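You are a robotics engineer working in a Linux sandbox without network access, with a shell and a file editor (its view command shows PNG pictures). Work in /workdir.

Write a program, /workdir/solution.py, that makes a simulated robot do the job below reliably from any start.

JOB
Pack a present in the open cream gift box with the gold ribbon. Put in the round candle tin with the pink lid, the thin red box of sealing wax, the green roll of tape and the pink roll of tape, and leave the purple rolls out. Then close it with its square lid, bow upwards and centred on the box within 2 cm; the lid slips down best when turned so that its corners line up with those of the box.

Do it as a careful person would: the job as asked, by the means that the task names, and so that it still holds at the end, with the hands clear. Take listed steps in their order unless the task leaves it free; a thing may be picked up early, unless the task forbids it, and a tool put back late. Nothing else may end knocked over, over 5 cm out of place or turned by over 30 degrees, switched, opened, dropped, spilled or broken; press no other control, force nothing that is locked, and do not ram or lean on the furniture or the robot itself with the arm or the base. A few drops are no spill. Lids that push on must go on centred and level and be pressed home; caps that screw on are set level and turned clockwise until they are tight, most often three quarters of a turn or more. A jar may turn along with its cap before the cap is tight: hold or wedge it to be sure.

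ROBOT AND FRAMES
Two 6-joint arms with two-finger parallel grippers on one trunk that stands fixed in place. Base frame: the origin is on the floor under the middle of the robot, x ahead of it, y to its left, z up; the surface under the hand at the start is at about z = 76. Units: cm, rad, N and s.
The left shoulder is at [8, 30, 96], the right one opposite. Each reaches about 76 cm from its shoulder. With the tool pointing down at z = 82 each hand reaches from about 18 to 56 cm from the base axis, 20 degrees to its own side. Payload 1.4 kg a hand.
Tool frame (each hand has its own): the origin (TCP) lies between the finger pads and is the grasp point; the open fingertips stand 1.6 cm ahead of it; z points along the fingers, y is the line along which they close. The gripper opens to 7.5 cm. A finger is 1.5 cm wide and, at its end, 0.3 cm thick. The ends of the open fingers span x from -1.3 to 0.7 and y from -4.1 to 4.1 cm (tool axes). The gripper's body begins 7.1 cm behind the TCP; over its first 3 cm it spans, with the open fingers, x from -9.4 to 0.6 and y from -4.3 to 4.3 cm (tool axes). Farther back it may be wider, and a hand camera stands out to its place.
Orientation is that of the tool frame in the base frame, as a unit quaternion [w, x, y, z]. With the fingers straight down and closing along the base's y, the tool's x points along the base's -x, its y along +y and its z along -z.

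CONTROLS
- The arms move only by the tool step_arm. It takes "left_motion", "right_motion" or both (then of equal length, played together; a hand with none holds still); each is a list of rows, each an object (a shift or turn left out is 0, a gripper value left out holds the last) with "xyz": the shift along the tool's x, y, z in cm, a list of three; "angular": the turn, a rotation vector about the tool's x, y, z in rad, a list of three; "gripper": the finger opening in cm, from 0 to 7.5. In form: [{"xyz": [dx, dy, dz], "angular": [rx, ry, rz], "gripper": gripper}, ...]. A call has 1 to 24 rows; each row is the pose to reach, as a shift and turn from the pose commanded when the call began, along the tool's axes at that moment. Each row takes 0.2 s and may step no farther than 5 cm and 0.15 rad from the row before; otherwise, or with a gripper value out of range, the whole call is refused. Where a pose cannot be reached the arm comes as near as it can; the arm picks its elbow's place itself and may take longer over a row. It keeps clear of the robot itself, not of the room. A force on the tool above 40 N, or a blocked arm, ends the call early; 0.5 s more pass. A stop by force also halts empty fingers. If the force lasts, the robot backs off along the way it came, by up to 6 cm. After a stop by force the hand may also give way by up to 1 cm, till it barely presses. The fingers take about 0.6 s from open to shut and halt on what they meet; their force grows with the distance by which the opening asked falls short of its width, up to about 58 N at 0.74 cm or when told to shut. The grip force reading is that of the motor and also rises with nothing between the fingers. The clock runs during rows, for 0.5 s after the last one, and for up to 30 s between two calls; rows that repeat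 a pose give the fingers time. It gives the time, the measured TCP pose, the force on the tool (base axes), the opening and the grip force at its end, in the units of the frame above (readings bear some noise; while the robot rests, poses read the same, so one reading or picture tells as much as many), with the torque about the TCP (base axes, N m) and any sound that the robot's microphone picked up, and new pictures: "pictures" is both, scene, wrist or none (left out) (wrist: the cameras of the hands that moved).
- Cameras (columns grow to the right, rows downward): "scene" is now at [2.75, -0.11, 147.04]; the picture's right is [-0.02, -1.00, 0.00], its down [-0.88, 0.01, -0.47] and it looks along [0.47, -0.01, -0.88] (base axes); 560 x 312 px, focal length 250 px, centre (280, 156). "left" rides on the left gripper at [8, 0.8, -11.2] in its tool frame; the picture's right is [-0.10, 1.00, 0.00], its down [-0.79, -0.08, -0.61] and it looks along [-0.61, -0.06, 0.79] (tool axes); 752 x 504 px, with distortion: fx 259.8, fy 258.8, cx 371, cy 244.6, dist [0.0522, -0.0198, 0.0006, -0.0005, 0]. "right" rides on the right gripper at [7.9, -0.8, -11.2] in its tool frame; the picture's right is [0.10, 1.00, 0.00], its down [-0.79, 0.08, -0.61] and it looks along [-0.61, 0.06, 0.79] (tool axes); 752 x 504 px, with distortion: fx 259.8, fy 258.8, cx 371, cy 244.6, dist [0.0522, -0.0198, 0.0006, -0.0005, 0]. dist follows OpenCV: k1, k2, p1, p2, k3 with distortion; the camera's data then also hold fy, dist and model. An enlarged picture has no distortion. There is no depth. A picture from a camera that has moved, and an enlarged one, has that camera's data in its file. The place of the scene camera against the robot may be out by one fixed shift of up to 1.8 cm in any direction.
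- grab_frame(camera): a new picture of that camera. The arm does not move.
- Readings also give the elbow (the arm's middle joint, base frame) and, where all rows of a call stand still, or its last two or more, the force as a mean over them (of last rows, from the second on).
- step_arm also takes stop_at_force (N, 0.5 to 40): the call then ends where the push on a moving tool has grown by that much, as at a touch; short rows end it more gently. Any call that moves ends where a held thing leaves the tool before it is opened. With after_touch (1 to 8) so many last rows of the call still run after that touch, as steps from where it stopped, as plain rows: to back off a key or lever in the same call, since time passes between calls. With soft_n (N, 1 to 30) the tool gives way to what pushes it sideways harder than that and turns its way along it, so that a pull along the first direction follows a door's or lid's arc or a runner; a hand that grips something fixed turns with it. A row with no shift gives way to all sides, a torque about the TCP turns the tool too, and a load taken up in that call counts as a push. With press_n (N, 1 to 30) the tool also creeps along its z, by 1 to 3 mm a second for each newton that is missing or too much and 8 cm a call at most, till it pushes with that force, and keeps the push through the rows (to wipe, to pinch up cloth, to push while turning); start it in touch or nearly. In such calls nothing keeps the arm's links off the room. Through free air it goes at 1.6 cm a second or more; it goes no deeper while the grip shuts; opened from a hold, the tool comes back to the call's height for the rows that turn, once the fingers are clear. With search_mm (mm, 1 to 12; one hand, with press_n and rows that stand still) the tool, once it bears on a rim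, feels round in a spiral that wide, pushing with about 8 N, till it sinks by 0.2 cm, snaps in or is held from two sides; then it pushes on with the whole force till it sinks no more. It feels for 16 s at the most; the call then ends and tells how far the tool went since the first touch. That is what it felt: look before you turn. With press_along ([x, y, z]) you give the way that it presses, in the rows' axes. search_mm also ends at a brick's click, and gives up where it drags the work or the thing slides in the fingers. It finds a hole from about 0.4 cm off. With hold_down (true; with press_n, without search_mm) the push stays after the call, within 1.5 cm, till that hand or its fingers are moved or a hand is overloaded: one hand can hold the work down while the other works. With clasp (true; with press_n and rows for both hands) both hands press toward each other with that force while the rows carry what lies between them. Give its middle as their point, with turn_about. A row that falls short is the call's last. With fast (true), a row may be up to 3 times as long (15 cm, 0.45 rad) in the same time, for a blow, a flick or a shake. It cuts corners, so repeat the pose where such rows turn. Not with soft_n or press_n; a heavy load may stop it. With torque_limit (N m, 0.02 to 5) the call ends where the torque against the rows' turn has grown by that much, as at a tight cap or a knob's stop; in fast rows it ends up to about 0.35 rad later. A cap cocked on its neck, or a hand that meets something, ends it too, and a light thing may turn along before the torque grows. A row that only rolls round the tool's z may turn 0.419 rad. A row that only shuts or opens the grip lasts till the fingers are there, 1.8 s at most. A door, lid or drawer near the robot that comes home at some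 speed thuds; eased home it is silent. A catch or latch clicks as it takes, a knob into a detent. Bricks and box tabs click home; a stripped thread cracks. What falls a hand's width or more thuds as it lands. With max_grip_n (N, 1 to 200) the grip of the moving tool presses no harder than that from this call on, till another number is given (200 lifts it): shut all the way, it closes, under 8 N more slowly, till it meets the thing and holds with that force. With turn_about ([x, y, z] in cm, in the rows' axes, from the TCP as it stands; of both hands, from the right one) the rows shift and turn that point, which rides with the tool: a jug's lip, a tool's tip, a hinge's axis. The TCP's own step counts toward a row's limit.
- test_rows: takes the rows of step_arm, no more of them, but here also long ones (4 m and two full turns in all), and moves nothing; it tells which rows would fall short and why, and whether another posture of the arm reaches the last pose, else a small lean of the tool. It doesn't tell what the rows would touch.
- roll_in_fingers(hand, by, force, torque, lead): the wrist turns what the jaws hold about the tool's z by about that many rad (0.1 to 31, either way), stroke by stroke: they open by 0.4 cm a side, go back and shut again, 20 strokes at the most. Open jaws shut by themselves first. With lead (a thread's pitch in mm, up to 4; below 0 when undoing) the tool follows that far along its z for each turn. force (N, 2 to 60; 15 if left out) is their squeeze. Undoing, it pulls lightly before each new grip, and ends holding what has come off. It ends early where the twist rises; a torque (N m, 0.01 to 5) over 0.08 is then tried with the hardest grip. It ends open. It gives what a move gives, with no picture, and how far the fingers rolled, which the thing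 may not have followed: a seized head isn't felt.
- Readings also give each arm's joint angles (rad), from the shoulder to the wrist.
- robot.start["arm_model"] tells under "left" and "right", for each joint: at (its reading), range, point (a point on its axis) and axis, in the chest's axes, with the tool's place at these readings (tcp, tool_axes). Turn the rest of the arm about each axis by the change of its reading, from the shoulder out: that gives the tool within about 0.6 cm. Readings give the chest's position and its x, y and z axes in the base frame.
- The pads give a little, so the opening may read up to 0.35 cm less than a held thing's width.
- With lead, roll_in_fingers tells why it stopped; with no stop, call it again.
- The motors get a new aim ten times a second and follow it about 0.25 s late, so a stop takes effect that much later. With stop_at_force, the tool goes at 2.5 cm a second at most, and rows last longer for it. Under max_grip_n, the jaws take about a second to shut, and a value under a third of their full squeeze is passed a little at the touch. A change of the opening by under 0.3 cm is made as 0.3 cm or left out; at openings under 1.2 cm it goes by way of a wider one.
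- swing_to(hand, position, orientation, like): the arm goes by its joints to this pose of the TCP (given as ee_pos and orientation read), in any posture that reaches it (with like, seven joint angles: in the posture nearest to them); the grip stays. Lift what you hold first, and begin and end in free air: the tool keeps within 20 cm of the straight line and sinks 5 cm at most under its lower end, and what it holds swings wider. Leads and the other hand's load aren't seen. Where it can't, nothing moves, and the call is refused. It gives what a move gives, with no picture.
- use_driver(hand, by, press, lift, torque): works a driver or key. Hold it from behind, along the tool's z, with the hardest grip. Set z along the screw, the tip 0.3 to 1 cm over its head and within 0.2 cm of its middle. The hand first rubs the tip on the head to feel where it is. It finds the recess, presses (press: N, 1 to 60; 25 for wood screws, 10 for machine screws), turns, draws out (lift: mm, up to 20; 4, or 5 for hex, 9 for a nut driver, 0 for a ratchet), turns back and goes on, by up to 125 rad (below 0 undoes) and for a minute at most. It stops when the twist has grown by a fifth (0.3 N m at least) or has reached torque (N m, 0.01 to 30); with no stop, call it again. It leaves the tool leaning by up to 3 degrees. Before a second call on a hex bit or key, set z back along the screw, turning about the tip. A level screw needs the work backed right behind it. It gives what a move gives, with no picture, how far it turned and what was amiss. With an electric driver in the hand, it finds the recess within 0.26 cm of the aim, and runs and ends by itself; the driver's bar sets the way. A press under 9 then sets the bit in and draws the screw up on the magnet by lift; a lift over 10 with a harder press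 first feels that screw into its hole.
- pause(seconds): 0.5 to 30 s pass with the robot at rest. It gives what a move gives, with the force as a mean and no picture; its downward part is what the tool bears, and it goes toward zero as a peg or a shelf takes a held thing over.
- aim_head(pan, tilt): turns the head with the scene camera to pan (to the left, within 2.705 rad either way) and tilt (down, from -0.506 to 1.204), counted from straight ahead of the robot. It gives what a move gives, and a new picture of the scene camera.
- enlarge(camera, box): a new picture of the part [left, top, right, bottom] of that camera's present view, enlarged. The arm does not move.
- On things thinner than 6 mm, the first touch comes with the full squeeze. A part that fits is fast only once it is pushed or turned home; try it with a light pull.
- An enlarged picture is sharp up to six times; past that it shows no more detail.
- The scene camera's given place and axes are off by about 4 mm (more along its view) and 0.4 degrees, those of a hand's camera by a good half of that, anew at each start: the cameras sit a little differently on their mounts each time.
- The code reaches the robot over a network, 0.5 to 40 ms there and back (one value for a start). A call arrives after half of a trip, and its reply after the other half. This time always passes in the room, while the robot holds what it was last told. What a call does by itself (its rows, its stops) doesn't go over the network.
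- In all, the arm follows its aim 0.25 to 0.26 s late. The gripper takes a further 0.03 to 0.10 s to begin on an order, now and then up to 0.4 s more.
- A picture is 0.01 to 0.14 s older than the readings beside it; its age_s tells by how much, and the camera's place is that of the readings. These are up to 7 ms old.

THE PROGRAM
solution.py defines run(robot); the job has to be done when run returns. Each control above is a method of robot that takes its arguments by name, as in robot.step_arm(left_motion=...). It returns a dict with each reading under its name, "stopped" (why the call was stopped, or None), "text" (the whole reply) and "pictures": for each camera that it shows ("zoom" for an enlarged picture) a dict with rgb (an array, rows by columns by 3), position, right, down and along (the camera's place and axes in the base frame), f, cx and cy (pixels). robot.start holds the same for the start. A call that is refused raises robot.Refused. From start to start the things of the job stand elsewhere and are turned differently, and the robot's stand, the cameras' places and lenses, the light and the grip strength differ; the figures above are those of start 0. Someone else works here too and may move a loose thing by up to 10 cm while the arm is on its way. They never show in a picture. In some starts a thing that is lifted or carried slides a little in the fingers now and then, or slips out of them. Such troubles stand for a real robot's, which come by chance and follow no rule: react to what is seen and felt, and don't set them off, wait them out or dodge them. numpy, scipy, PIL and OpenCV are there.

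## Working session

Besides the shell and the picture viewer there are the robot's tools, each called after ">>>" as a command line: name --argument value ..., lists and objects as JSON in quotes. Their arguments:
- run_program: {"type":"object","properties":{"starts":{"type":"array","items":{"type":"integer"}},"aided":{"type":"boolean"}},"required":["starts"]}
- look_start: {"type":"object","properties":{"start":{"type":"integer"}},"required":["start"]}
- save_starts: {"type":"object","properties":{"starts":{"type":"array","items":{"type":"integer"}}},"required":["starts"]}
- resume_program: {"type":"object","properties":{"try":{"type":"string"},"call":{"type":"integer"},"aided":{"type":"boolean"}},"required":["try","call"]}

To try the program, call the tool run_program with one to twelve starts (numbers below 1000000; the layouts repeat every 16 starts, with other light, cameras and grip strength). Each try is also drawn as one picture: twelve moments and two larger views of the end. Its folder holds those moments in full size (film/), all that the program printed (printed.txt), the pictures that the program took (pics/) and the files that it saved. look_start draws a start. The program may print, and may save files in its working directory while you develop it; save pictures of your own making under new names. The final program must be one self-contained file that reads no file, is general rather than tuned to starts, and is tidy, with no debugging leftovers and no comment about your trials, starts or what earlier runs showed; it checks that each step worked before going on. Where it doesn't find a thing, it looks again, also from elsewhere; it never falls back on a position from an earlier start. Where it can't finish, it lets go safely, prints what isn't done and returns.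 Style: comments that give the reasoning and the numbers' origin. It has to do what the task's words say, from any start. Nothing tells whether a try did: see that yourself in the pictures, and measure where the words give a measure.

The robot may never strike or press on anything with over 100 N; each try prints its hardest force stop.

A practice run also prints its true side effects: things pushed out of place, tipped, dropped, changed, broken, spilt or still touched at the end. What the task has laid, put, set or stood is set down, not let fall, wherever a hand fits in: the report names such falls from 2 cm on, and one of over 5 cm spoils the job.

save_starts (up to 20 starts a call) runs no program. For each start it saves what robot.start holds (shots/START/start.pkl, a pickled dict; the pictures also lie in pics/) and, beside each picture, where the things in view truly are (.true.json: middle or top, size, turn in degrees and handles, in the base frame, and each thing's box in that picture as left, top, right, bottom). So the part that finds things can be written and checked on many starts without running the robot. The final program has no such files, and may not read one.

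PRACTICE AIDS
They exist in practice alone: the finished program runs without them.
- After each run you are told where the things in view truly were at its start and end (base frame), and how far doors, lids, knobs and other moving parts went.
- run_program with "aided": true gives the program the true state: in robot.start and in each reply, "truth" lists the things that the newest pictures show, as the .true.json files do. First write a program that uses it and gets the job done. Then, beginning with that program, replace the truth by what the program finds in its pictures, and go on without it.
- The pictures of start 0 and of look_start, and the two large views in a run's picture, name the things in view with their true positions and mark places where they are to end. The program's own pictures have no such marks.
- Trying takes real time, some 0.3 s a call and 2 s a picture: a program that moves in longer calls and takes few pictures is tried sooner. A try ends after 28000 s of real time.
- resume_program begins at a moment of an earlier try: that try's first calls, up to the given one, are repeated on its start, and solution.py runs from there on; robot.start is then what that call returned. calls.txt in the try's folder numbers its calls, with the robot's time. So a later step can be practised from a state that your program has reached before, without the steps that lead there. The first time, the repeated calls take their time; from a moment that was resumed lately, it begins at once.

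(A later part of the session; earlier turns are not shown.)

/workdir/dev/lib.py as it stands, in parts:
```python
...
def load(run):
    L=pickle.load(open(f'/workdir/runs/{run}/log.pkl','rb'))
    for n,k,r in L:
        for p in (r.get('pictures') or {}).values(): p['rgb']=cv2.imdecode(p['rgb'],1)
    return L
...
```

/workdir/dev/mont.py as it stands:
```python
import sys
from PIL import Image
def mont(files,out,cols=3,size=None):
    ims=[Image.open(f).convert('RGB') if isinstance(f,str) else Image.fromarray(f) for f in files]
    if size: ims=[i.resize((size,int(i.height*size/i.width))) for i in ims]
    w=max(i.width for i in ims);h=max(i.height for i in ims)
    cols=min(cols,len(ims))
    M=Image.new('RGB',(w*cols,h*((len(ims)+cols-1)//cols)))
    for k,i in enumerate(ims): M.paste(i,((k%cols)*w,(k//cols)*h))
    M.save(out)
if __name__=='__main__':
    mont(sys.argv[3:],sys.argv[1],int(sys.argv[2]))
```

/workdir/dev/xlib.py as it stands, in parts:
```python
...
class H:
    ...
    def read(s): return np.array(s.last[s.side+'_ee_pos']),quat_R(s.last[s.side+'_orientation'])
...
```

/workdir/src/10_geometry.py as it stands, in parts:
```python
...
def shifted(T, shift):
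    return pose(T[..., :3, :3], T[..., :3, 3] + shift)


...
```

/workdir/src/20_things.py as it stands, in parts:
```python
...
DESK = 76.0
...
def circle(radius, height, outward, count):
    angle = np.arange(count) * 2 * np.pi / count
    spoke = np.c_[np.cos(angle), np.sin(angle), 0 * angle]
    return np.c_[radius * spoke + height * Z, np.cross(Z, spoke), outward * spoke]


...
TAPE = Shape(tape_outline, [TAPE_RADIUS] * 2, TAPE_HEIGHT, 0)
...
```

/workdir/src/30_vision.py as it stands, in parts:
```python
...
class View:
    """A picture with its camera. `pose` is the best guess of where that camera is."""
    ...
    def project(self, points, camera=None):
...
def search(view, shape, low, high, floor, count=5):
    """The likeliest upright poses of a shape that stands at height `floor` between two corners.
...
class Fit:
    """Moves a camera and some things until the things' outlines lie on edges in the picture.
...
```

```bash
cd /workdir && cat src/50_hand.py src/60_plan.py
```

```text
# ---------------------------------------------------------------------------
# One arm: its readings, its calibration and its moves.
# ---------------------------------------------------------------------------

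WORK_MIDDLE = np.array([45.0, 0.0, DESK])
# What may lie between the readings and the truth: an offset in each joint (the wrist's are the
# large ones), a shift and turn of the tool, and a shift and turn of the whole arm against the
# desk as the scene camera places it. Once these are fitted, LOOK_NOISE is what remains.
CALIBRATION_SPREAD = np.array([0.015, 0.015, 0.015, 0.04, 0.04, 0.05,
                               0.7, 0.7, 0.7, 0.006, 0.006, 0.006,
                               1.2, 1.2, 0.6, 0.007, 0.007, 0.007])
LOOK_NOISE = np.array([0.1, 0.1, 0.08, 0.003, 0.003, 0.003])
# How far each joint trails its command through friction, and how much more than a small step
# must be commanded within that band; both fitted to the readings after small random steps.
DEAD_BAND = np.array([0.004, 0.012, 0.005, 0.004, 0.005, 0.004])
STICKINESS = np.array([0.7, 3.0, 1.0, 0.7, 1.5, 1.0])
CLEAR_HEIGHT = DESK + 13.5  # over the box (9.7) and the rack of stickers behind it (11.8)


class Setback(Exception):
    """A step didn't work out; the job has to look again."""


class Moved(Setback):
    """A thing was seen in a new place; the job has to plan again."""


def steps(A, B, shift, angle):
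    apart = difference(A, B)
    return 1 + int(max(np.linalg.norm(apart[:3]) / shift, np.linalg.norm(apart[3:]) / angle))


class Hand:
    def __init__(self, robot, side):
        self.robot, self.side = robot, side
        self.chain = Chain(robot.start, side)
        self.reply = robot.start
        self.aim = self.reading()  # the pose last commanded, in terms of the readings
        self.mount = inv(self.reading()) @ View(robot.start["pictures"][side]).given
        self.sag = np.zeros(6)
        self.load = self.grip = None  # the shape that it holds, and the tool's pose in its frame
        self.seat = np.zeros(3)
        self.errors = np.zeros(len(CALIBRATION_SPREAD))
        self.doubt = np.diag(CALIBRATION_SPREAD ** 2)

    def reading(self):
        w, x, y, z = self.reply[self.side + "_orientation"]
        return pose(Rotation.from_quat([x, y, z, w]).as_matrix(), self.reply[self.side + "_ee_pos"])

    def opening(self):
        return self.reply[self.side + "_opening"]

    def joints(self):
        return self.chain.inverse(self.reading())[0]

    def corrected(self, q, errors):
        """The tool frame to which the camera's nominal mount refers."""
        return (nudge(errors[12:], WORK_MIDDLE) @ self.chain.forward(q + errors[:6])
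                @ nudge(errors[6:12], np.zeros(3)))

    def pose(self, q=None):
        """Where the fingers truly are."""
        return self.corrected(self.joints() if q is None else q, self.errors) @ pose(position=-self.seat)

    def solve(self, T):
        """The readings at which the fingers truly stand at T (one pose or a stack), and the
        ease of that posture: under 0 it can't be taken, from 1 on it is comfortable."""
        bare = (inv(nudge(self.errors[12:], WORK_MIDDLE)) @ T @ pose(position=self.seat)
                @ inv(nudge(self.errors[6:12], np.zeros(3))))
        q, spare = self.chain.inverse(bare)
        q = q - self.errors[:6]
        # Near full stretch the arm follows badly, and so does a wrist bent by over 1.2 rad.
        return q, np.minimum.reduce([(spare - 0.8) / 2.2, (1.2 - q[..., 3]) / 0.15,
                                     (self.chain.margin(q) - 0.1) / 0.2])

    def locate(self, view):
        """Give a picture of this hand's camera its best pose, and mask the gripper in it."""
        view.joints = self.chain.inverse(view.given @ inv(self.mount))[0]
        view.tool = self.pose(view.joints)
        frame = self.corrected(view.joints, self.errors)
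        view.pose = frame @ self.mount
        view.pivot = frame[:3, 3]
        view.slopes = np.transpose([difference(self.corrected(view.joints, self.errors + 1e-4 * e), frame)
                                    for e in np.eye(len(self.errors))]) / 1e-4
        view.doubt = view.slopes @ self.doubt @ view.slopes.T + np.diag(LOOK_NOISE ** 2)
        return view

    def look(self):
        view = self.locate(View(self.robot.grab_frame(camera=self.side)["pictures"][self.side]))
        hide_gripper(view, view.tool, self.opening())
        return view

    def learn(self, fit):
        """Kalman update of the calibration from where a fit found the camera."""
        view = fit.view
        gain = self.doubt @ view.slopes.T @ np.linalg.inv(view.doubt)
        self.errors = self.errors + gain @ fit.step[:6]
        self.doubt = self.doubt - gain @ (view.doubt - fit.covariance[:6, :6]) @ gain.T

    def send(self, aims, opening=None, **options):
        """Play commanded poses as rows, 24 to a call. Raises Setback if a call is cut short."""
        for first in range(0, len(aims), 24):
            rows = []
            for T in aims[first:first + 24]:
                step = inv(self.aim) @ T
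                rows.append({"xyz": step[:3, 3].tolist(),
                             "angular": Rotation.from_matrix(step[:3, :3]).as_rotvec().tolist()})
                if opening is not None:
                    rows[-1]["gripper"] = float(np.clip(opening, 0, OPEN))
            self.reply = self.robot.step_arm(**{self.side + "_motion": rows}, **options)
            self.aim = T
            if self.reply["stopped"]:
                note('STOPPED', self.reply["stopped"])
                self.aim, self.sag = self.reading(), np.zeros(6)
                raise Setback(self.reply["stopped"])

    def play(self, postures, opening=None, pace=3.5):
        """Pass through these joint readings, at most `pace` cm to a row.

        Friction lets each joint trail its command by a dead band, so the command leads by as
        much. Whatever trails beyond the band is sag, and is added too.
        """
        q, aims = self.joints(), [self.aim]
        lead = self.chain.inverse(self.aim)[0] - q
        drag = np.clip(lead - self.sag, -DEAD_BAND, DEAD_BAND)
        self.sag = np.clip(lead - drag, -2.5 * DEAD_BAND, 2.5 * DEAD_BAND)
        for posture in postures:
            drag = np.clip(drag + STICKINESS * (posture - q), -DEAD_BAND, DEAD_BAND)
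            q, start, end = posture, aims[-1], self.chain.forward(posture + drag + self.sag)
            rows = steps(start, end, pace + 1, 0.14)
            aims += [between(start, end, k / rows) for k in range(1, rows + 1)]
        self.send(aims[1:], opening)

    def within_reach(self, T):
        """T, leaning outward as far as the arm needs to get there."""
        out = T[:3, 3] - self.chain.base
        axis = np.cross(out, Z) / np.hypot(*out[:2])
        leaning = pose(turn(np.radians(np.arange(50))[:, None] * axis) @ T[:3, :3], T[:3, 3])
        return leaning[np.minimum(self.solve(leaning)[1], 0).argmax()]

    def aloft(self, T):
        """T, raised until the hand and its load pass over everything."""
        points = np.vstack([gripper_cloud(OPEN), CAMERA[:, :3] + (1.5, 0, 1.5)]
                           + ([carry(inv(self.grip), self.load.hull)] if self.load else []))
        for _ in range(3):
            T = self.within_reach(shifted(T, max(CLEAR_HEIGHT - carry(T, points)[:, 2].min(), 0) * Z))
        return T

    def line(self, start, end, pace):
        rows = steps(start, end, pace, 0.1)
        return [self.solve(self.within_reach(between(start, end, k / rows)))[0] for k in range(1, rows + 1)]

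    def glide(self, T, opening=None, pace=2.0):
        self.play(self.line(self.pose(), T, pace), opening, pace)

    def travel(self, T, opening=None):
        """Rise, swing across by the joints, and come down to T."""
        up, over = self.aloft(self.pose()), self.aloft(T)
        start, end = self.solve(up)[0], self.solve(over)[0]
        rows = max(steps(up, over, 3.0, 0.11), int(np.abs(end - start).max() / 0.11))
        across = [self.solve(self.aloft(self.pose(q)))[0] for q in np.linspace(start, end, rows + 1)[1:]]
        self.play(self.line(self.pose(), up, 2.0) + across + self.line(over, T, 2.0), opening)

    def settle(self, T, tolerance=0.12, tries=5):
        """Creep onto T. Returns how far off the hand stays, which is much only if it is blocked."""
        target = self.solve(self.within_reach(T))[0]
        for attempt in range(tries + 1):
            miss = difference(self.pose(), self.pose(target))
            if attempt == tries or np.linalg.norm(miss * [1, 1, 0.7, 6, 6, 6]) < tolerance:
                note('  settle', attempt, miss[:3], np.degrees(miss[3:]))
                return miss[:3]
            self.play([target])

    def set_opening(self, opening):
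        self.send([self.aim] * 3, opening)

    def shut(self, force):
        """Grip with this force, and return the opening at which the fingers came to rest."""
        self.send([self.aim] * 6, 0, max_grip_n=force)
        return self.opening()

    def park(self):
        """Off to the side, where the arm hides nothing from the head."""
        side = 1 if self.side == "left" else -1
        T = pose(tool_axes(0.26 * side, 0.2), (30, 42 * side, 96))
        if np.linalg.norm(difference(self.pose(), T)) > 4:
            self.travel(T, None if self.load else OPEN)


# ---------------------------------------------------------------------------
# Planning: poses that keep the gripper clear of everything and that the arm can take.
# A plan's cost is about 0 where it is roomy and passes 1 where the hand would graze something.
# ---------------------------------------------------------------------------

RIM = DESK + BOX_HEIGHT
PAD_X = -0.35  # the middle of the fingertips' pads
RELEASE = 0.4  # how much wider than a thing the fingers open inside the box


def optimise(cost, middle, span, rounds=9, size=400):
    """A small evolution strategy within middle +- span. Returns the best cost and its numbers."""
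    random = np.random.default_rng(0)
    middle, span = np.array(middle, float), np.array(span, float)
    trials = middle + span * random.uniform(-1, 1, (4 * size, len(span)))
    for k in range(rounds):
        costs = cost(trials)
        order = np.argsort(costs)[:size // 10]
        best = costs[order[0]], trials[order[0]]
        scatter = 0.35 * 0.68 ** k * span * random.normal(size=(size, len(span)))
        trials = np.vstack([trials[order], np.repeat(trials[order], 10, 0) + scatter])
        trials = np.clip(trials, middle - span, middle + span)
    return best


def tightness(clearance, scale=0.45):
    """1 at a graze, a tenth at 1 cm; within a collision it goes on rising evenly."""
    return np.exp(-np.maximum(clearance, 0) / scale) + np.maximum(-clearance, 0) / scale


def strain(hand, tools):
    ease = hand.solve(tools)[1]
    return 0.4 * (1 - np.clip(ease, 0, 1)) ** 2 + np.where(ease < 0, 2 - ease, 0)


def clearance(tools, opening, obstacles):
    """The least distance from the gripper at each pose to solids, listed as (shape, pose)."""
    sight = np.linspace(0, CAMERA[-1, :3], 12)  # the camera has to see between the fingers
    balls = np.vstack([np.pad(np.vstack([gripper_cloud(opening), sight]), ((0, 0), (0, 1))), CAMERA])
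    least = np.full(len(tools), 9.0)
    for shape, T in obstacles:
        distance = shape.distance(carry(inv(T) @ tools, balls[:, :3])) - balls[:, 3]
        least = np.minimum(least, distance.min(1))
    return least


def width_of(shape):
    return 2 * RIBBON_HALF if shape is LID else 2 * shape.half[1]


def grip_on(shape, tilt):
    """The tool's pose in a thing's frame: leaning by tilt along its x, closing across it."""
    axes = tool_axes(0, tilt)
    # Heights of the fingertips and of the middle of the pinch. The lid is held by its knot, the
    # standing wax box by its upper 2.2 cm and flat things with the tips just off the desk.
    if shape is LID:
        tips, pinch = LID_HEIGHT + 0.35, KNOT_TOP - 0.8
    else:
        tips = max(shape.height - 1.9, 0.3)
        pinch = max(tips + 0.9, shape.height - 1.2)
    height = tips - (axes @ (FINGER_FRONT, 0, FINGER_Z[0]))[2]
    along = (pinch - height - PAD_X * axes[2, 0]) / axes[2, 2]
    return pose(axes, pinch * Z - axes @ (PAD_X, 0, along))


def plan_pick(hand, shape, T, tilt, obstacles):
    """The cost and the thing's frame, turned so that grip_on gives the best grasp."""
    yaws = np.arange(0, 2 * np.pi - 0.01, shape.period or np.radians(5))
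    frames = T @ pose(turn(yaws[:, None] * Z))
    tools = frames @ grip_on(shape, tilt)
    opening = min(width_of(shape) + 2.2, OPEN)
    cost = (tightness(clearance(tools, opening, obstacles), 0.8)
            + np.maximum(strain(hand, tools), strain(hand, shifted(tools, 3 * Z)))
            + 0.03 * hand.solve(tools)[0][:, 5] ** 2)
    # Beyond the job's things stands clutter that isn't modelled, up to 12 cm tall: keep over
    # the thing or on the near side of it.
    body = carry(tools, np.vstack([gripper_cloud(opening), CAMERA[:, :3]]))
    beyond = np.where(body[..., 2] < DESK + 12.5, body[..., 0] - T[0, 3], 0).max(1)
    cost += 0.03 * np.maximum(beyond - 6, 0) * (T[0, 3] + beyond > 50)
    return cost.min(), frames[cost.argmin()]


def rest_height(centres, packed):
    """For places in the box, the height of the highest thing under them."""
    return np.max([np.full(len(centres), BOX_FLOOR)]
                  + [(shape.outside(carry(inv(T), centres)) < 0) * (T[2, 3] + shape.height) for shape, T in packed], 0)


def plan_place(hand, shape, grip, box, packed):
    """The cost, the thing's pose in the box, and the shift from there to its way in at the rim.

    The gripper's rail is nearly as long as the box is wide, so the hand goes in leaning, with
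    the camera hanging outside the near wall. `packed` lists (shape, pose) in the box's frame.
    """
    cloud = gripper_cloud(min(width_of(shape) + RELEASE, OPEN))
    inner = BOX_HALF - BOX_WALL

    def unpack(trials):
        centre = np.c_[trials[:, :2], np.zeros(len(trials))]
        rest, off_centre = rest_height(centre, packed), np.zeros(len(trials))
        for other, T in packed:  # only the tapes are stacked, and only on the round things' middles
            on = np.isclose(rest, T[2, 3] + other.height)
            apart = np.hypot(*(centre - T[:3, 3])[:, :2].T)
            off_centre += on * (np.maximum(apart - other.half[1] + 1.9, 0) + 9 * (other is WAX) + 3 * (shape is WAX))
        axes = turn(trials[:, 2:3] * Z) @ turn(np.c_[trials[:, 3:5], np.zeros(len(trials))])
        low = (shape.hull @ axes[:, 2].T).min(0)
        frames = pose(axes, centre + (rest + trials[:, 5] - low)[:, None] * Z)
        entry = np.c_[trials[:, 6:], BOX_HEIGHT + 0.8 - rest - trials[:, 5]]
        return frames, entry, rest, off_centre

    def cost(trials):
        frames, entry, rest, off_centre = unpack(trials)
        total = np.maximum(strain(hand, box @ frames @ grip), strain(hand, box @ shifted(frames, entry) @ grip))
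        total += (0.5 * off_centre + 0.25 * (frames[:, 2, 3] - rest) + 0.02 * np.hypot(*entry[:, :2].T)
                  + 3 * trials[:, 3] ** 2 * (shape is WAX))
        if not packed:  # leave room beside the first thing
            total -= 0.15 * np.sqrt(np.abs(trials[:, :2]) + 0.1).sum(1) + 0.1 * np.abs(trials[:, :2]).min(1)
        worth = total < np.sort(total)[:200].max() + 1  # skip what is hopeless already
        frames, entry, rest = frames[worth], entry[worth], rest[worth]
        least = np.full(len(frames), 9.0)
        for share in (0, 0.3, 0.6, 0.9):
            at = shifted(frames, share * entry)
            fingers, thing, camera = carry(at @ grip, cloud), carry(at, shape.hull), carry(at @ grip, CAMERA[:, :3])
            inside = np.concatenate([fingers, thing], 1)
            gaps = [gap(inner - np.maximum(np.abs(inside[..., 0]), np.abs(inside[..., 1])), inside[..., 2] - BOX_HEIGHT),
                    gap(np.abs(BOX.outside(camera) + BOX_WALL / 2), camera[..., 2] - BOX_HEIGHT) - CAMERA[:, 3],
                    fingers[..., 2] - BOX_FLOOR + 1.2]
            for other, T in packed if share < 0.5 else []:
                under = (T[2, 3] + other.height < rest + 0.01)[:, None]
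                gaps += [other.distance(carry(inv(T), fingers)) + 1.2 * under,
                         other.distance(carry(inv(T), thing)) + 9 * under]
            least = np.minimum(least, np.min([g.min(1) for g in gaps], 0))
        total[worth] += tightness(least)
        total[~worth] += 9
        return total

    toward = box[:3, 3] - hand.chain.base
    facing = np.arctan2(toward[1], toward[0]) - yaw_of(box)
    room = inner - shape.half[1]
    least, best = optimise(cost, [0, 0, facing, 0, 0, 0.6, 0, 0], [room, room, 2.0, 0.25, 0.25, 0.6, 2.5, 2.5])
    frames, entry = unpack(best[None])[:2]
    return least, frames[0], entry[0]
```

```bash
cd /workdir && cat src/70_world.py src/80_job.py; cat dev/spy.py dev/lib.py dev/n.sh dev/pics.py
```

```text
# ---------------------------------------------------------------------------
# Telling the things apart, and finding them with the head's camera.
# ---------------------------------------------------------------------------

WORK_AREA = np.array([[14.0, -54.0], [74.0, 46.0]])  # all that the hands can reach


def tint(view, T, points):
    """The logarithms of red / green and blue / green at points of a thing; NaN if hidden."""
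    colour = view.colour(carry(T, points))
    return np.full(2, np.nan) if colour is None else np.log((colour[[0, 2]] + 5.0) / (colour[1] + 5.0))


def tape_colour(view, shape, T):
    """Judged on the shaded side wall where it shows, since the top is often burnt out to white.

    Red and blue add up to about -0.2 on the green roll and +0.2 on the pink one; blue alone is
    under -0.05 on both, and over 0.2 on a purple one.
    """
    eye = carry(inv(T), view.pose[:3, 3])
    ring = circle(1, 0, 1, 40)[:, :3]
    if np.hypot(*eye[:2]) > 0.35 * eye[2] + TAPE_RADIUS:
        facing = ring[ring @ eye > 0.6 * np.hypot(*eye[:2])] * TAPE_RADIUS
        points = np.vstack([facing + height * Z for height in (0.6, 0.8, 1.0)])
    else:
        points = ring * (TAPE_RADIUS + TAPE_BORE) / 2 + TAPE_HEIGHT * Z
    red, blue = tint(view, T, points)
    return "purple" if blue > 0.08 else "green" if red + blue < -0.03 else "pink" if red > 0 else None


def tin_colour(view, shape, T):
    red, blue = tint(view, T, circle(2.1, TIN_HEIGHT, 1, 24)[:, :3])
    return "pink" if 0.02 < red < 0.7 and red + blue > -0.05 and blue < 0.1 else None


def wax_colour(view, shape, T):
    red = tint(view, T, np.array([(x, y * shape.half[1], shape.height)
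                                  for x in np.linspace(-4.5, 4.5, 12) for y in (-0.4, 0.4)]))[0]
    return "red" if red > 0.65 else None


def ribbon_colour(view, shape, T):
    blue = tint(view, T, np.array([(0, y, LID_HEIGHT) for y in (-6, -5, -4, -3, 3, 4, 5, 6)]))[1]
    return "gold" if blue < -0.3 else None


class Thing:
    def __init__(self, name, shapes, colour=None, judge=None):
        self.name, self.shapes, self.colour, self.judge = name, shapes, colour, judge
        self.shape, self.pose = shapes[0], None  # pose is None while it isn't on the desk, or not found

    def sightings(self, view, low, high, count=3, support=0.65):
        """Fits of this thing on the desk between two corners, the best first."""
        fits = [Fit(view, [(shape, T, view.on_desk)])
                for shape in self.shapes for T in search(view, shape, low, high, DESK, count)]
        for f in fits: note('    ~sight', self.name, f.poses[0][:3,3], float(np.degrees(yaw_of(f.poses[0]))), f.support, f.shown, self.judge and self.judge(view, f.things[0][0], f.poses[0]))
        fits = [fit for fit in fits if fit.support[0] > support and fit.shown[0] > 0.35
                and (not self.judge or self.judge(view, fit.things[0][0], fit.poses[0]) == self.colour)]
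        return sorted(fits, key=lambda fit: -fit.support[0] * fit.shown[0] ** 0.2)

    def near(self, view, middle, radius):
        fits = self.sightings(view, middle[:2] - radius, middle[:2] + radius, 2 if radius < 5 else 4)
        return fits[0] if fits else None

    def aligned(self, T):
        """Of the poses that look the same as T, the one turned most like the last known."""
        if self.pose is None:
            return T
        apart = yaw_of(self.pose) - yaw_of(T)
        return T @ upright(0, 0, 0, apart - (wrap(apart, self.shape.period) if self.shape.period else 0))

    def take(self, fit):
        """Adopt a sighting. Returns how far the thing's farthest part is from where it was thought."""
        self.shape, before = fit.things[0][0], self.pose
        self.pose = self.aligned(fit.poses[0])
        if before is None:
            return np.inf
        apart = difference(self.pose, before)
        return np.hypot(*apart[:2]) + abs(apart[5]) * self.shape.half.max()

    def hull(self):
        return carry(self.pose, self.shape.hull)


class Head:
    def __init__(self, robot):
        self.robot, self.whole = robot, None
        self.rise = None  # how much higher the camera is than it is said to be

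    def view(self, picture):
        view = View(picture)
        if self.rise is None:
            view.on_desk = view.on_desk + (0, 0, 1.2, 0.005, 0.005, 0)
        else:
            view.pose = shifted(view.given, self.rise * Z)
        return view

    def aim(self, pan, tilt):
        self.whole = self.view(self.robot.aim_head(pan=pan, tilt=tilt)["pictures"]["scene"])

    def zoom(self, points, margin=1.6):
        """A new picture that just holds these points, enlarged six times at the most."""
        pixels, full = self.whole.project(points), np.array(self.whole.tone.shape[::-1])
        low, high = pixels.min(0), pixels.max(0)
        size = full * np.clip(margin * ((high - low) / full).max(), 1 / 6, 1)
        corner = np.clip((low + high - size) / 2, 0, full - size)
        box = np.round(np.r_[corner, corner + size]).astype(int).tolist()
        return self.view(self.robot.enlarge(camera="scene", box=box)["pictures"]["zoom"])

    def find(self, things):
        """Search the whole work area, and check each find in a close-up. Returns the fits."""
        wide = self.zoom(corners((*WORK_AREA[0] + 8, DESK), (*WORK_AREA[1] - 4, DESK)), 1.0)
        fits = {}
        for thing in things:
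            for rough in thing.sightings(wide, *WORK_AREA, count=5, support=0.5)[:3]:
                shape, T, _ = rough.things[0]
                fit = thing.near(self.zoom(carry(T, shape.hull)), T[:3, 3], 2)
                if fit and fit.support[0] > 0.75:
                    fits[thing] = fit
                    break
        # The camera's given height may be out by 2 cm; the large things' sizes tell by how much.
        heights = [fit.poses[0][2, 3] for fit in fits.values() if fit.things[0][0] in (BOX, LID)]
        if self.rise is None and heights:
            note('rise', heights)
            self.rise = DESK - np.mean(heights)
            fits = {thing: thing.near(self.view(fit.view.picture), fit.poses[0][:3, 3], 2)
                    for thing, fit in fits.items()}
        return {thing: fit for thing, fit in fits.items() if fit}


# ---------------------------------------------------------------------------
# The job.
# ---------------------------------------------------------------------------

HEAD_AIMS = [(-0.05, 1.0), (0.3, 1.1), (-0.4, 0.9)]
# Calibration views: (of the hand's own side's landmark or of the box, cm short of it, turn of
# the heading, tilt, roll, height). They differ in every joint, so that each offset shows.
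CALIBRATION_LOOKS = [(False, 9, 0.0, 0.3, 0.0, 93), (False, 10, 0.8, 0.3, 0.0, 92), (True, 10, -0.7, 0.3, 0.0, 91),
                     (True, 12, 0.0, 0.65, 0.0, 91), (False, 11, -0.4, 0.4, 0.3, 93)]
LANDMARK = np.array([0.15, 0.15, 1e-3, 1e-3, 1e-3, 0.01])  # how well the head's camera places a thing
IN_FINGERS = np.array([0.6, 0.08, 0.6, 0.04, 0.2, 0.04])  # how a held thing may shift, in tool axes
TILTS = np.radians([10, 20, 30, 40, 50])
GRIP_N = 20  # the things weigh under 1 N; card and the tin's lid shouldn't be crushed


class Job:
    def __init__(self, robot):
        self.head = Head(robot)
        self.hands = [Hand(robot, "left"), Hand(robot, "right")]
        self.box = Thing("gift box", [BOX])
        self.lid = Thing("lid", [LID], "gold", ribbon_colour)
        self.presents = [Thing("candle tin", [TIN], "pink", tin_colour),
                         Thing("sealing wax", [WAX, WAX_FLAT], "red", wax_colour),
                         Thing("green tape", [TAPE], "green", tape_colour),
                         Thing("pink tape", [TAPE], "pink", tape_colour)]
        self.things = [self.box, self.lid, *self.presents]
        self.packed = {}  # present: its pose in the box's frame

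    def on_desk(self, *but):
        return [thing for thing in self.things if thing.pose is not None and thing not in but]

    def obstacles(self, *but):
        return [(thing.shape, thing.pose) for thing in self.on_desk(*but)]

    def clear_for(self, hand=None):
        for other in self.hands:
            if other is not hand:
                other.park()

    def survey(self):
        """Find, with the arms out of the way, all that isn't packed."""
        self.clear_for()
        missing, fits = [thing for thing in self.things if thing not in self.packed], {}
        for aim in HEAD_AIMS:
            self.head.aim(*aim)
            fits.update(self.head.find([thing for thing in missing if thing not in fits]))
            if len(fits) == len(missing):
                break
        for thing in missing:
            if thing in fits:
                thing.take(fits[thing])
                thing.pose = upright(*thing.pose[:2, 3], DESK, yaw_of(thing.pose))
                note('survey', thing.name, thing.pose[:2, 3], float(np.degrees(yaw_of(thing.pose))), fits[thing].support)
            elif thing is not self.box:
                thing.pose = None

    def calibrate(self, hand):
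        """Learn where the hand truly is from its camera's views of the box and the lid."""
        self.clear_for(hand)
        views, learnt = [], 0
        for own_side, short, swing, tilt, roll, height in CALIBRATION_LOOKS:
            anchor = self.lid if own_side and hand.side == "right" and self.lid.pose is not None else self.box
            toward = anchor.pose[:3, 3] - hand.chain.base
            axes = tool_axes(np.arctan2(toward[1], toward[0]) + swing, tilt, roll)
            ahead = np.cross(axes[:, 1], Z)
            hand.travel(hand.aloft(pose(axes, (*(anchor.pose[:3, 3] - short * ahead)[:2], height))), OPEN)
            view = hand.look()
            views.append(view)
            T = anchor.pose
            for rough in search(view, anchor.shape, T[:2, 3] - 4, T[:2, 3] + 4, DESK, 2):
                alone = Fit(view, [(anchor.shape, anchor.aligned(rough), view.on_desk)], view.doubt, reach=1.5)
                fit = Fit(view, [(anchor.shape, T, LANDMARK)] + [(*o, LANDMARK) for o in self.obstacles(anchor)],
                          view.doubt, T @ inv(alone.poses[0]) @ alone.camera, reach=0.8)
                # A moved anchor would be at odds with the other things, or with what is known already.
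                surprise = fit.step[:6] @ np.linalg.solve(view.doubt, fit.step[:6])
                others = fit.support[1:][fit.shown[1:] > 0.6]
                note('cal', fit.step[:3], np.degrees(fit.step[3:6]), float(surprise), fit.support, fit.shown)
                if fit.support[0] > 0.75 and surprise < 40 and (len(others) < 2 or others.max() > 0.6):
                    hand.learn(fit)
                    learnt += 1
                    break
        hand.seat = camera_seat(views, hand.mount)
        note('seat', hand.seat, hand.errors * 100, calib=(hand.side, hand.errors, hand.seat))
        if learnt < 3:
            raise Setback(f"the {hand.side} hand's camera didn't find the box where it was")

    def spot(self, view, thing, reach=12):
        """Find a thing anew in a hand's picture. Returns how far it is from where it was thought."""
        fit = thing.near(view, thing.pose[:3, 3], 1.5) or thing.near(view, thing.pose[:3, 3], reach)
        if not fit:
            raise Setback(f"the {thing.name} isn't where it was")
        before = thing.pose
        moved = thing.take(fit)
        note('  spot', thing.name, thing.pose[:3, 3], (thing.pose - before)[:3, 3], float(moved), fit.support, fit.shown, fit=(fit.things[0][0].height, fit.poses[0], view.pose))
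        return moved

    def check_hold(self, hand):
        """Look how the load sits in the fingers now. Returns the picture with the load masked."""
        if hand.opening() < width_of(hand.load) - 0.9:
            raise Setback("it slipped out of the fingers")
        view = hand.look()
        camera, view.pose = view.pose, inv(view.tool) @ view.pose
        fit = max((Fit(view, [(hand.load, inv(hand.grip), IN_FINGERS)], reach=reach) for reach in (0.4, 1.5)),
                  key=lambda fit: fit.support[0])
        note('  hold', fit.step[6:9], np.degrees(fit.step[9:]), fit.support, fit.shown, hand.opening(), fit=(hand.load.height, fit.poses[0], view.pose))
        if fit.support[0] > 0.6:
            hand.grip = inv(fit.poses[0])
        view.hide(carry(inv(hand.grip), hand.load.hull))
        view.pose = camera
        return view

    def pick(self, hand, thing, tilt):
        self.clear_for(hand)
        shape, grip = thing.shape, grip_on(thing.shape, tilt)
        opening = min(width_of(shape) + 2.2, OPEN)
        cost, frame = plan_pick(hand, shape, thing.pose, tilt, self.obstacles(thing))
        own = inv(thing.pose) @ frame @ grip
        # Come down in stages and look again at each, since the thing may be moved meanwhile.
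        hand.travel(shifted(thing.pose @ own, 7 * Z), opening)
        for rise in (2.6, 0):
            if self.spot(hand.look(), thing) > 2 or thing.shape is not shape:
                raise Moved(f"the {thing.name} was moved")
            if not rise:
                hand.settle(shifted(thing.pose @ own, 2.6 * Z))
            hand.glide(shifted(thing.pose @ own, rise * Z), pace=0.8)
            miss = hand.settle(shifted(thing.pose @ own, rise * Z), 0.15 if not rise else 0.3)
        if miss[2] > 0.5 or self.spot(hand.look(), thing, 3) > 0.7:
            raise Setback(f"the fingers didn't come down round the {thing.name}")
        held = hand.shut(GRIP_N)
        note('shut', thing.name, held, hand.reply[hand.side + '_finger_force'])
        if abs(held - width_of(shape) + 0.2) > 0.6:
            raise Setback(f"the fingers missed the {thing.name}")
        hand.load, hand.grip = shape, inv(thing.pose) @ hand.pose()
        # The fingers have centred it between them.
        hand.grip = pose(grip[:3, :3], hand.grip[:3, 3] * [1, 0, 1])
        thing.pose = None
        hand.glide(shifted(hand.pose(), 3 * Z), pace=1.0)
        self.check_hold(hand)

    def put_in(self, hand, thing):
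        for attempt in range(4):
            planned = hand.grip
            cost, frame, entry = plan_place(hand, hand.load, planned, self.box.pose, self.contents())
            note('plan', float(cost), frame[:3, 3], entry)

            def tool(share):
                return self.box.pose @ shifted(frame, share * entry) @ hand.grip
            # Look at the box from a little back and above, where the load hides less of it.
            hand.travel(shifted(tool(1), 2 * Z + 4 * np.cross(Z, tool(1)[:3, 1])))
            if self.spot(self.check_hold(hand), self.box) > 2:
                continue
            hand.glide(tool(1))
            hand.settle(tool(1), 0.25)
            if self.spot(self.check_hold(hand), self.box) > 1:
                continue
            slide = difference(hand.grip, planned)
            if np.linalg.norm(slide * [1, 1, 1, 6, 6, 6]) < 0.6:
                break
        else:
            raise Setback("the box or the load keeps moving")
        for share in (1, 0.6, 0.3, 0):
            hand.glide(tool(share), pace=0.8)
            miss = hand.settle(tool(share), 0.2)
            if np.linalg.norm(miss) > 0.9:
                note('BLOCKED', miss)
                break
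        note('release', (inv(self.box.pose) @ hand.pose() @ inv(hand.grip))[:3, 3], hand.opening())
        hand.look()
        lying = inv(self.box.pose) @ hand.pose() @ inv(hand.grip)
        hand.set_opening(min(width_of(hand.load) + RELEASE, OPEN))
        self.packed[thing] = upright(*lying[:2, 3], rest_height(lying[None, :3, 3], self.contents())[0], yaw_of(lying))
        hand.load = None
        for share in (0.3, 0.6, 1):
            hand.glide(tool(share), pace=1.0)
        hand.look()

    def contents(self):
        return [(thing.shape, T) for thing, T in self.packed.items()]

    def pack(self, thing):
        plans = []
        for hand in self.hands:
            for tilt in TILTS:
                cost = plan_pick(hand, thing.shape, thing.pose, tilt, self.obstacles(thing))[0]
                if cost < 1.5:
                    cost += plan_place(hand, thing.shape, grip_on(thing.shape, tilt), self.box.pose, self.contents())[0]
                    plans.append((cost, tilt, hand))
        cost, tilt, hand = min(plans, key=lambda plan: plan[0])
        note('PACK', thing.name, hand.side, float(np.degrees(tilt)), float(cost))
        self.pick(hand, thing, tilt)
        self.put_in(hand, thing)

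    def lid_seat(self, hand, grip):
        """The cost of setting the lid on with this grip, and its seat in the box's frame."""
        seats = pose(turn(np.arange(4)[:, None] * np.pi / 2 * Z), (BOX_HEIGHT - LID_DEPTH) * Z)
        tools = self.box.pose @ seats @ grip
        cost = np.maximum(strain(hand, tools), strain(hand, shifted(tools, (LID_DEPTH + 1) * Z)))
        cost += 0.05 * hand.solve(tools)[0][:, 5] ** 2
        return cost.min(), seats[cost.argmin()]

    def close(self):
        cost, tilt, hand = min(((plan_pick(hand, LID, self.lid.pose, tilt, self.obstacles(self.lid))[0]
                                 + self.lid_seat(hand, grip_on(LID, tilt))[0] + 0.1 * tilt, tilt, hand)
                                for hand in self.hands for tilt in TILTS), key=lambda plan: plan[0])
        note('CLOSE', hand.side, float(np.degrees(tilt)), float(cost))
        self.clear_for(hand)
        seat = self.lid_seat(hand, grip_on(LID, tilt))[1]
        over = self.box.pose @ shifted(seat, (LID_DEPTH + 1) * Z) @ grip_on(LID, tilt)
        hand.travel(shifted(over, 3 * np.cross(Z, over[:3, 1])), OPEN)
        self.spot(hand.look(), self.box)
        self.pick(hand, self.lid, tilt)

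        def tool(rise):
            return self.box.pose @ shifted(seat, rise * Z) @ hand.grip
        hand.travel(tool(LID_DEPTH + 1))
        self.check_hold(hand)
        hand.glide(tool(LID_DEPTH + 0.5))
        hand.settle(tool(LID_DEPTH + 0.5), 0.08)
        self.head.zoom(self.box.hull())
        note(truth='hover')
        for rise in (LID_DEPTH - 0.5, 1.2, 0.1):
            hand.glide(tool(rise), pace=0.5)
            miss = hand.settle(tool(rise), 0.15, 3)
            self.check_hold(hand)
            self.head.zoom(self.box.hull())
        hand.set_opening(4)
        hand.load = None
        hand.glide(shifted(hand.pose(), 4 * Z))


def run(robot):
    job = Job(robot)
    job.survey()
    for hand in job.hands[::-1]:
        job.calibrate(hand)
    for thing in job.presents:
        job.pack(thing)
    job.close()
    job.clear_for()


import pickle as _pickle
class _Spy:
    def __init__(s, robot):
        s._r = robot; s.start = robot.start; s.Refused = robot.Refused; s.log = [('start', {}, s._slim(robot.start))]
    @staticmethod
    def _slim(r):
        r = dict(r)
        if r.get('pictures'):
            r['pictures'] = {k: {**v, 'rgb': cv2.imencode('.jpg', v['rgb'], [cv2.IMWRITE_JPEG_QUALITY, 98, cv2.IMWRITE_JPEG_SAMPLING_FACTOR, cv2.IMWRITE_JPEG_SAMPLING_FACTOR_444])[1]} for k, v in r['pictures'].items()}
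        return r
    def __getattr__(s, name):
        def call(**kw):
            r = getattr(s._r, name)(**kw); s.log.append((name, kw, s._slim(r))); return r
        return call
_SPY = []
def note(*a, **data):
    if a: _SPY[1].write('[%d] ' % (len([e for e in _SPY[0].log if e[0] != 'note']) - 1) + ' '.join(np.array2string(np.asarray(x), precision=2, suppress_small=True, max_line_width=200) if isinstance(x, (np.ndarray, float, list)) else str(x) for x in a) + '\n'); _SPY[1].flush()
    if data: _SPY[0].log.append(('note', data, {}))
_run = run
def run(robot):
    _SPY[:] = [_Spy(robot), open('notes.txt', 'w')]
    try:
        _run(_SPY[0])
    finally:
        _pickle.dump(_SPY[0].log, open('log.pkl', 'wb'))
import glob,pickle,sys,json
import numpy as np
np.set_printoptions(precision=2,suppress=True,linewidth=170)
sys.path.insert(0,'/workdir/dev')
from mont import mont
for f in sorted(glob.glob('/workdir/src/*.py')): exec(compile(open(f).read(),f,'exec'))
def show(F):
    im=F.view.rgb.copy(); im[F.view.clear==0]//=2
    for u,h in zip(F.pixels,F.held):
        cv2.circle(im,tuple(np.round(u*16).astype(int).tolist()),20,(0,255,0) if h else (255,0,255),-1,cv2.LINE_AA,4)
    return im
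def start_of(s): return pickle.load(open(f'/workdir/shots/{s}/start.pkl','rb'))
def truth_of(s):
    th={}
    for c in ('scene','left','right'):
        for t in json.load(open(f'/workdir/shots/{s}/pics/000_{c}.true.json'))['things']: th[(t['name'],tuple(t.get('centre',[0])))]=t
    return list(th.values())
SH={'gift box':BOX,'box lid':LID,'washi tape roll':TAPE,'rose tin lid':TIN,'sealing wax box':WAX}
def true_things(tr):
    return [(SH[t['name']],upright(*t['centre'][:2],76,np.radians(t['yaw']+90))) for t in tr if t['name'] in SH]
def note(*a,**k): pass
def load(run):
    L=pickle.load(open(f'/workdir/runs/{run}/log.pkl','rb'))
    for n,k,r in L:
        for p in (r.get('pictures') or {}).values(): p['rgb']=cv2.imdecode(p['rgb'],1)
    return L
class Fake:
    def __init__(s,start): s.start=start
#!/bin/bash
# n.sh run [pattern]: notes without the ~ lines
grep -v '~' /workdir/runs/$1/notes.txt | grep -E "${2:-.}" | sed -E 's/ +/ /g; s/\[ /[/g; s/ \]/]/g' | cut -c1-170
"""pics.py run call [call...] -> /tmp/a.png"""
exec(open('/workdir/dev/lib.py').read())
L=[e for e in load(sys.argv[1]) if e[0]!='note']
ims=[]
for a in sys.argv[2:]:
    for i in ([int(a)] if '-' not in a else range(int(a.split('-')[0]),min(len(L),int(a.split('-')[1])+1))):
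        for p in (L[i][2].get('pictures') or {}).values():
            im=p['rgb'][...,::-1].copy(); im=cv2.resize(im,(560,int(560*im.shape[0]/im.shape[1]))); im=np.pad(im,((0,376-im.shape[0]),(0,0),(0,0)))
            cv2.putText(im,str(i),(5,25),0,.9,(0,255,255),2); ims.append(im)
c=min(3,len(ims))
while len(ims)%c: ims.append(ims[0]*0)
cv2.imwrite('/tmp/a.png',np.vstack([np.hstack(ims[i:i+c]) for i in range(0,len(ims),c)]))
```

```bash
cd /workdir && dev/n.sh 011_start0; python3 dev/pics.py 011_start0 1-12; cat runs/011_start0/calls.txt | tail -5
```

```text
[10] rise [77.04 77.21]
[16] survey gift box [49.3 2.42] 0.24 [1.]
[16] survey lid [42.91 -18.39] 20.88 [1.]
[16] survey candle tin [55.96 19.68] 0. [0.96]
[16] survey sealing wax [38.93 18.31] 151.31 [1.]
[16] survey pink tape [36.33 -5.31] -0. [0.67]
[18] cal [0.98 1.03 -0.7] [-3.23 1.16 -0.37] 4.89 [0.99 1. 0.43 1. 1.] [0.8 0.24 0.58 1. 0.4]
[20] cal [0.23 0.15 0.] [-0.56 -0.1 -0.05] 1.6 [1. 1. 0. 0.12 0.94] [0.79 0.25 1. 0.3 1.]
[22] cal [0.14 0.47 -0.19] [0.13 0.17 0.03] 2.68 [0.99 0.93 0.38 0. 0.87] [0.94 0.93 0.81 0. 1.]
[24] cal [0.04 0.06 -0.17] [0.34 0.06 0.11] 1.97 [0.96 0.73 0. 0.55 0.81] [1. 0.76 1. 1. 1.]
[26] cal [0.06 -0.15 -0.02] [-0.18 -0.04 -0.04] 1.63 [0.94 0.98 0.67 1. 0.96] [0.83 0.45 0.9 1. 0.54]
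[26] seat [0. 0.07 0.37] [0.75 0.33 0.65 4.02 3.56 0.61 -13.6 9.58 6.34 -0.15 0.5 0.01 177.87 185.3 -24.26 -0.09 -0.46 0.1]
[29] cal [0.86 1.57 -0.01] [1.42 -1.2 0.12] 1.3 [0.94 0.91 1. 1. 1.] [0.84 0.88 1. 0.36 1.]
[31] cal [0.17 0.14 -0.11] [-0.03 -0.1 0.14] 0.98 [0.97 0.99 1. 1. 0.93] [0.85 0.79 0.67 1. 0.85]
[33] cal [0.08 -0.03 -0.] [0.3 0.06 -0.05] 0.78 [0.77 0.29 1. 1. 0.81] [0.75 0.46 0.56 0.39 1.]
[35] cal [-0.1 0.13 -0.04] [-0. 0.09 -0.05] 0.6 [0.82 0.9 0.98 1. 1.] [0.88 1. 1. 0.32 1.]
[37] cal [-0.05 -0.09 0.03] [-0.1 0.04 -0.17] 1.37 [0.84 0.89 1. 1. 1.] [0.81 0.41 0.73 0.27 1.]
[37] seat [0.02 0. -0.02] [-0.14 0.32 0.33 -0.98 3.08 -0.62 -24.22 15.88 -29.76 0.2 0.06 0. 27.89 112.75 -22.3 0.25 -0.15 -0.15]
[37] PACK candle tin left 40. 0.01
[39] spot candle tin [55.65 19.94 76.03] [-0.31 0.25 0.03] 0.4 [0.9] [1.]
[40] settle 0 [0.01 -0.03 0.08] [-0.3 0.22 -0.07]
[41] spot candle tin [55.59 20. 76.] [-0.06 0.06 -0.02] 0.09 [0.77] [1.]
[46] settle 5 [0.01 0.01 -0.] [-0.09 0.16 0.01]
[47] settle 0 [0.08 0.09 0.11] [0.18 0.22 -0.03]
[48] spot candle tin [55.92 19.78 75.98] [0.34 -0.21 -0.03] 0.4 [0.65] [0.96]
[49] shut candle tin 6.57 15.7
[51] hold [0.03 -0.02 -0.18] [-1.12 -0.57 0.92] [0.91] [0.71] 6.57
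[51] plan 0.05 [2.14 -2.15 1.14] [-1.37 -0.42 10.26]
[53] hold [-0.11 -0.02 0.16] [-0.86 1.55 0.74] [0.83] [0.73] 6.57
[53] spot gift box [49.11 2.13 75.99] [-0.19 -0.29 -0.01] 0.4 [0.86] [0.58]
[55] settle 1 [0.16 -0.08 -0.04] [-0.04 -0.18 -0.26]
[56] hold [-0.11 -0.02 0.18] [0.05 -0.14 -0.05] [0.75] [0.75] 6.57
[56] spot gift box [49.21 2.26 76.05] [0.1 0.13 0.06] 0.2 [0.8] [0.42]
[58] settle 1 [0.08 -0.07 0.09] [-0.15 -0.26 0.18]
[60] settle 1 [0. -0.03 -0.02] [0.12 -0.02 0.05]
[64] settle 3 [-0.13 0.02 -0.19] [0.06 0.17 -0.19]
[65] settle 0 [-0.05 0.06 0.05] [-0.23 0.19 0.19]
[65] release [2.08 -2.1 1.19] 6.57
[71] PACK sealing wax left 30. 0.25
[73] spot sealing wax [38.93 18.44 75.92] [0. 0.13 -0.08] 0.14 [1.] [1.]
[74] settle 0 [-0.11 0.04 -0.08] [-0.16 0.16 0.35]
[75] spot sealing wax [38.88 18.37 75.9] [-0.05 -0.06 -0.02] 0.08 [0.98] [1.]
[76] settle 1 [-0.05 -0.02 -0.08] [0.16 0.11 0.09]
[79] settle 2 [-0.09 -0.01 -0.08] [0.1 0.1 -0.18]
76 88.8 s step_arm
77 90.1 s step_arm
78 90.8 s step_arm
79 91.5 s step_arm
80 91.6 s grab_frame
```

View /tmp/a.png

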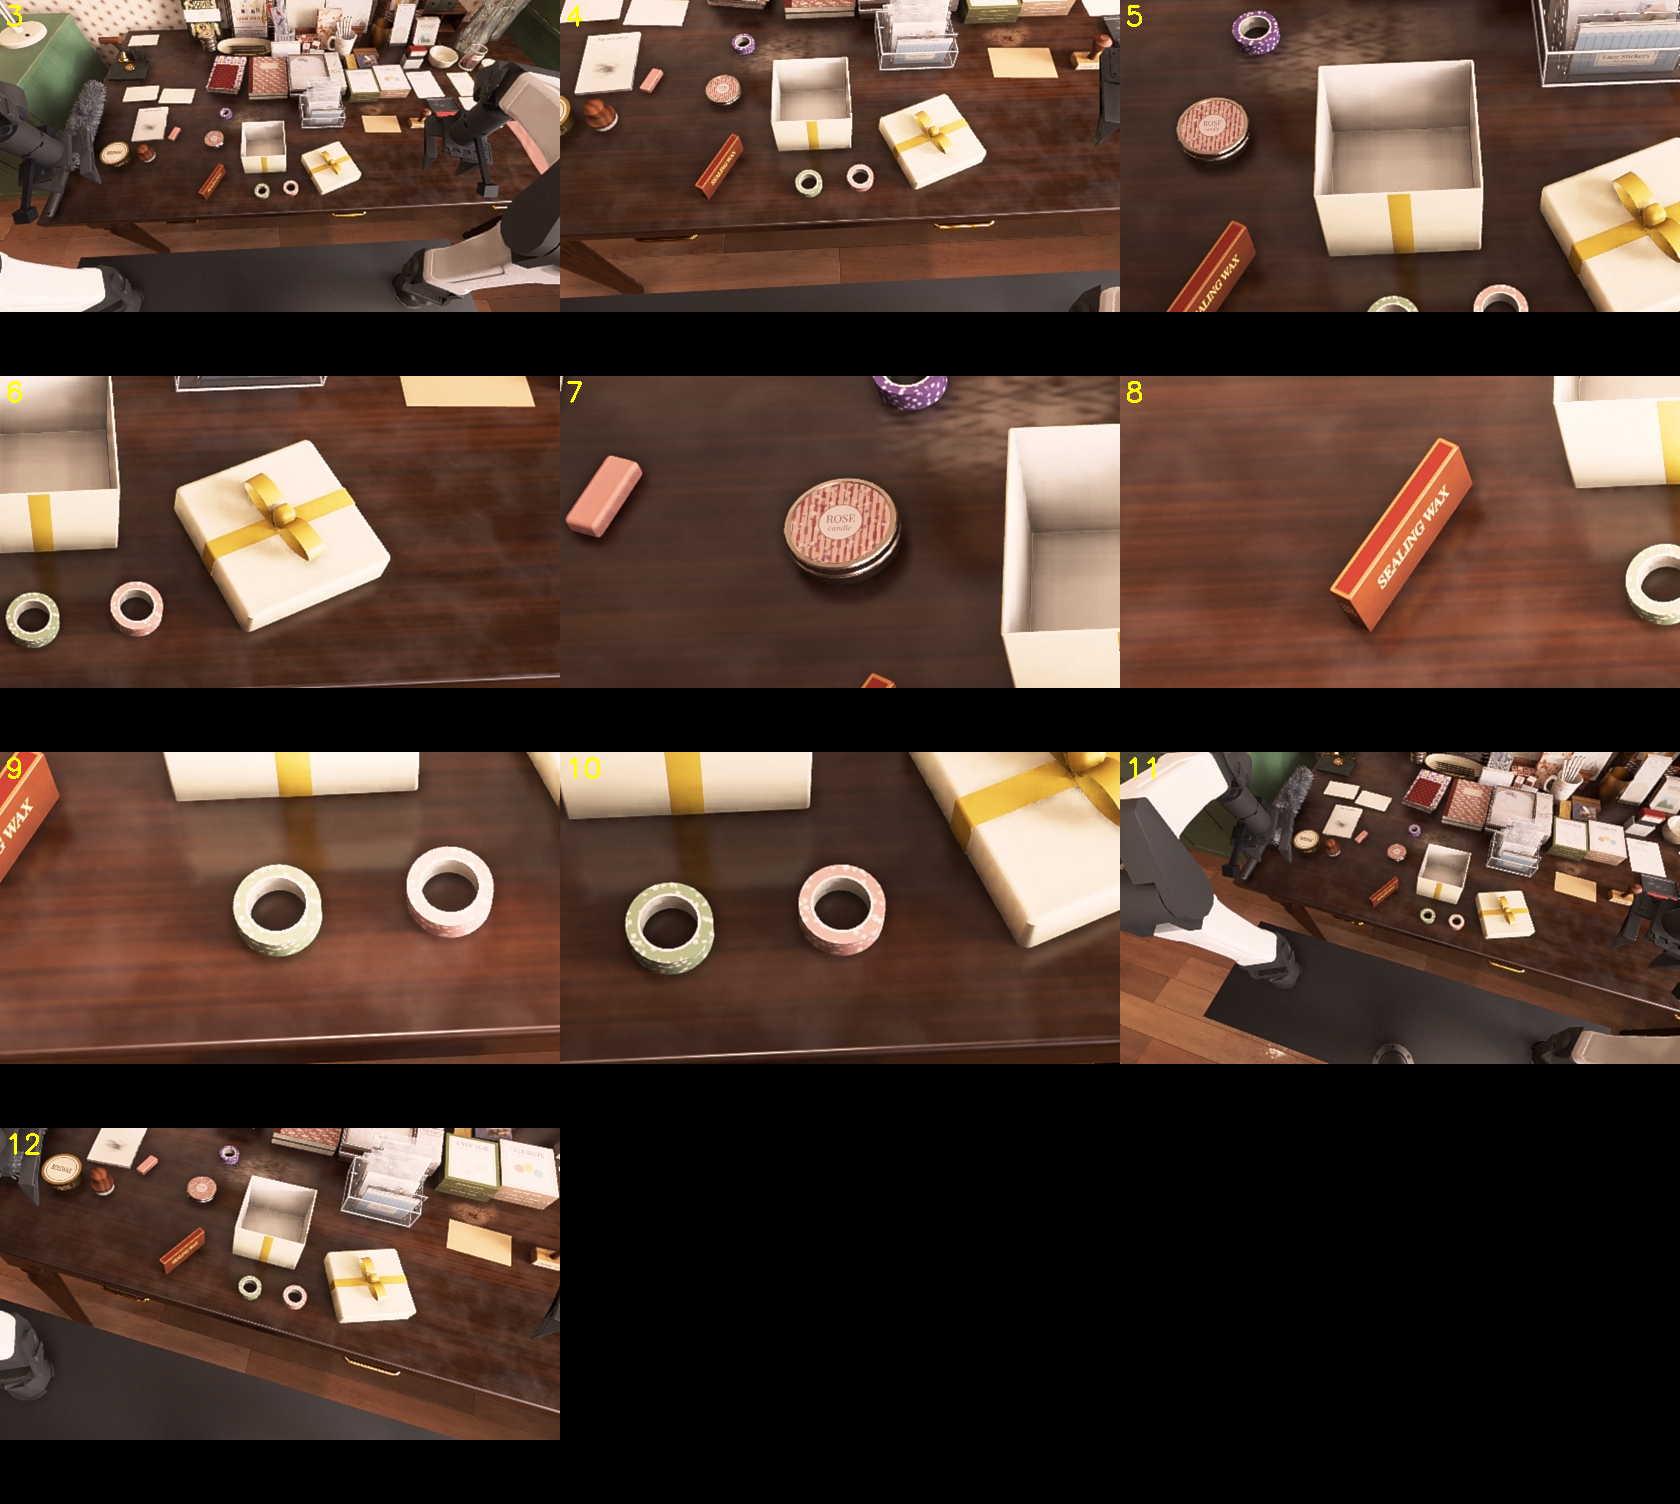

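```bash
cd /workdir && cat > dev/t1.py <<'E'
exec(open('/workdir/dev/lib.py').read())
L=[e for e in load('011_start0') if e[0]!='note']
ims=[]
for i,xy in ((9,(36,2)),(10,(36.3,-5.3))):
    v=View(L[i][2]['pictures']['zoom']); v.pose=shifted(v.given,-1.12*Z)
    for T in search(v,TAPE,np.array(xy)-3,np.array(xy)+3,DESK,1):
        f=Fit(v,[(TAPE,T,v.on_desk)]); print(f.poses[0][:3,3],f.support,f.shown, v.focal)
        c=v.project(f.poses[0][None,:3,3])[0].astype(int)
        im=cv2.resize(v.rgb,None,fx=5,fy=5,interpolation=cv2.INTER_CUBIC)
        for u,h in zip(f.pixels,f.held): cv2.circle(im,tuple(np.round((u+.5)*5).astype(int).tolist()),3,(0,255,0) if h else (255,0,255),-1)
        ims.append(im[(c[1]-70)*5:(c[1]+50)*5,(c[0]-60)*5:(c[0]+60)*5])
cv2.imwrite('/tmp/a.png',np.hstack(ims)[...,::-1])
E
python3 dev/t1.py
```

```text
[35.71  3.45 76.04] [0.67] [1.] [1497. 1497.]
[36.33 -5.31 76.04] [0.67] [1.] [1497. 1497.]
```

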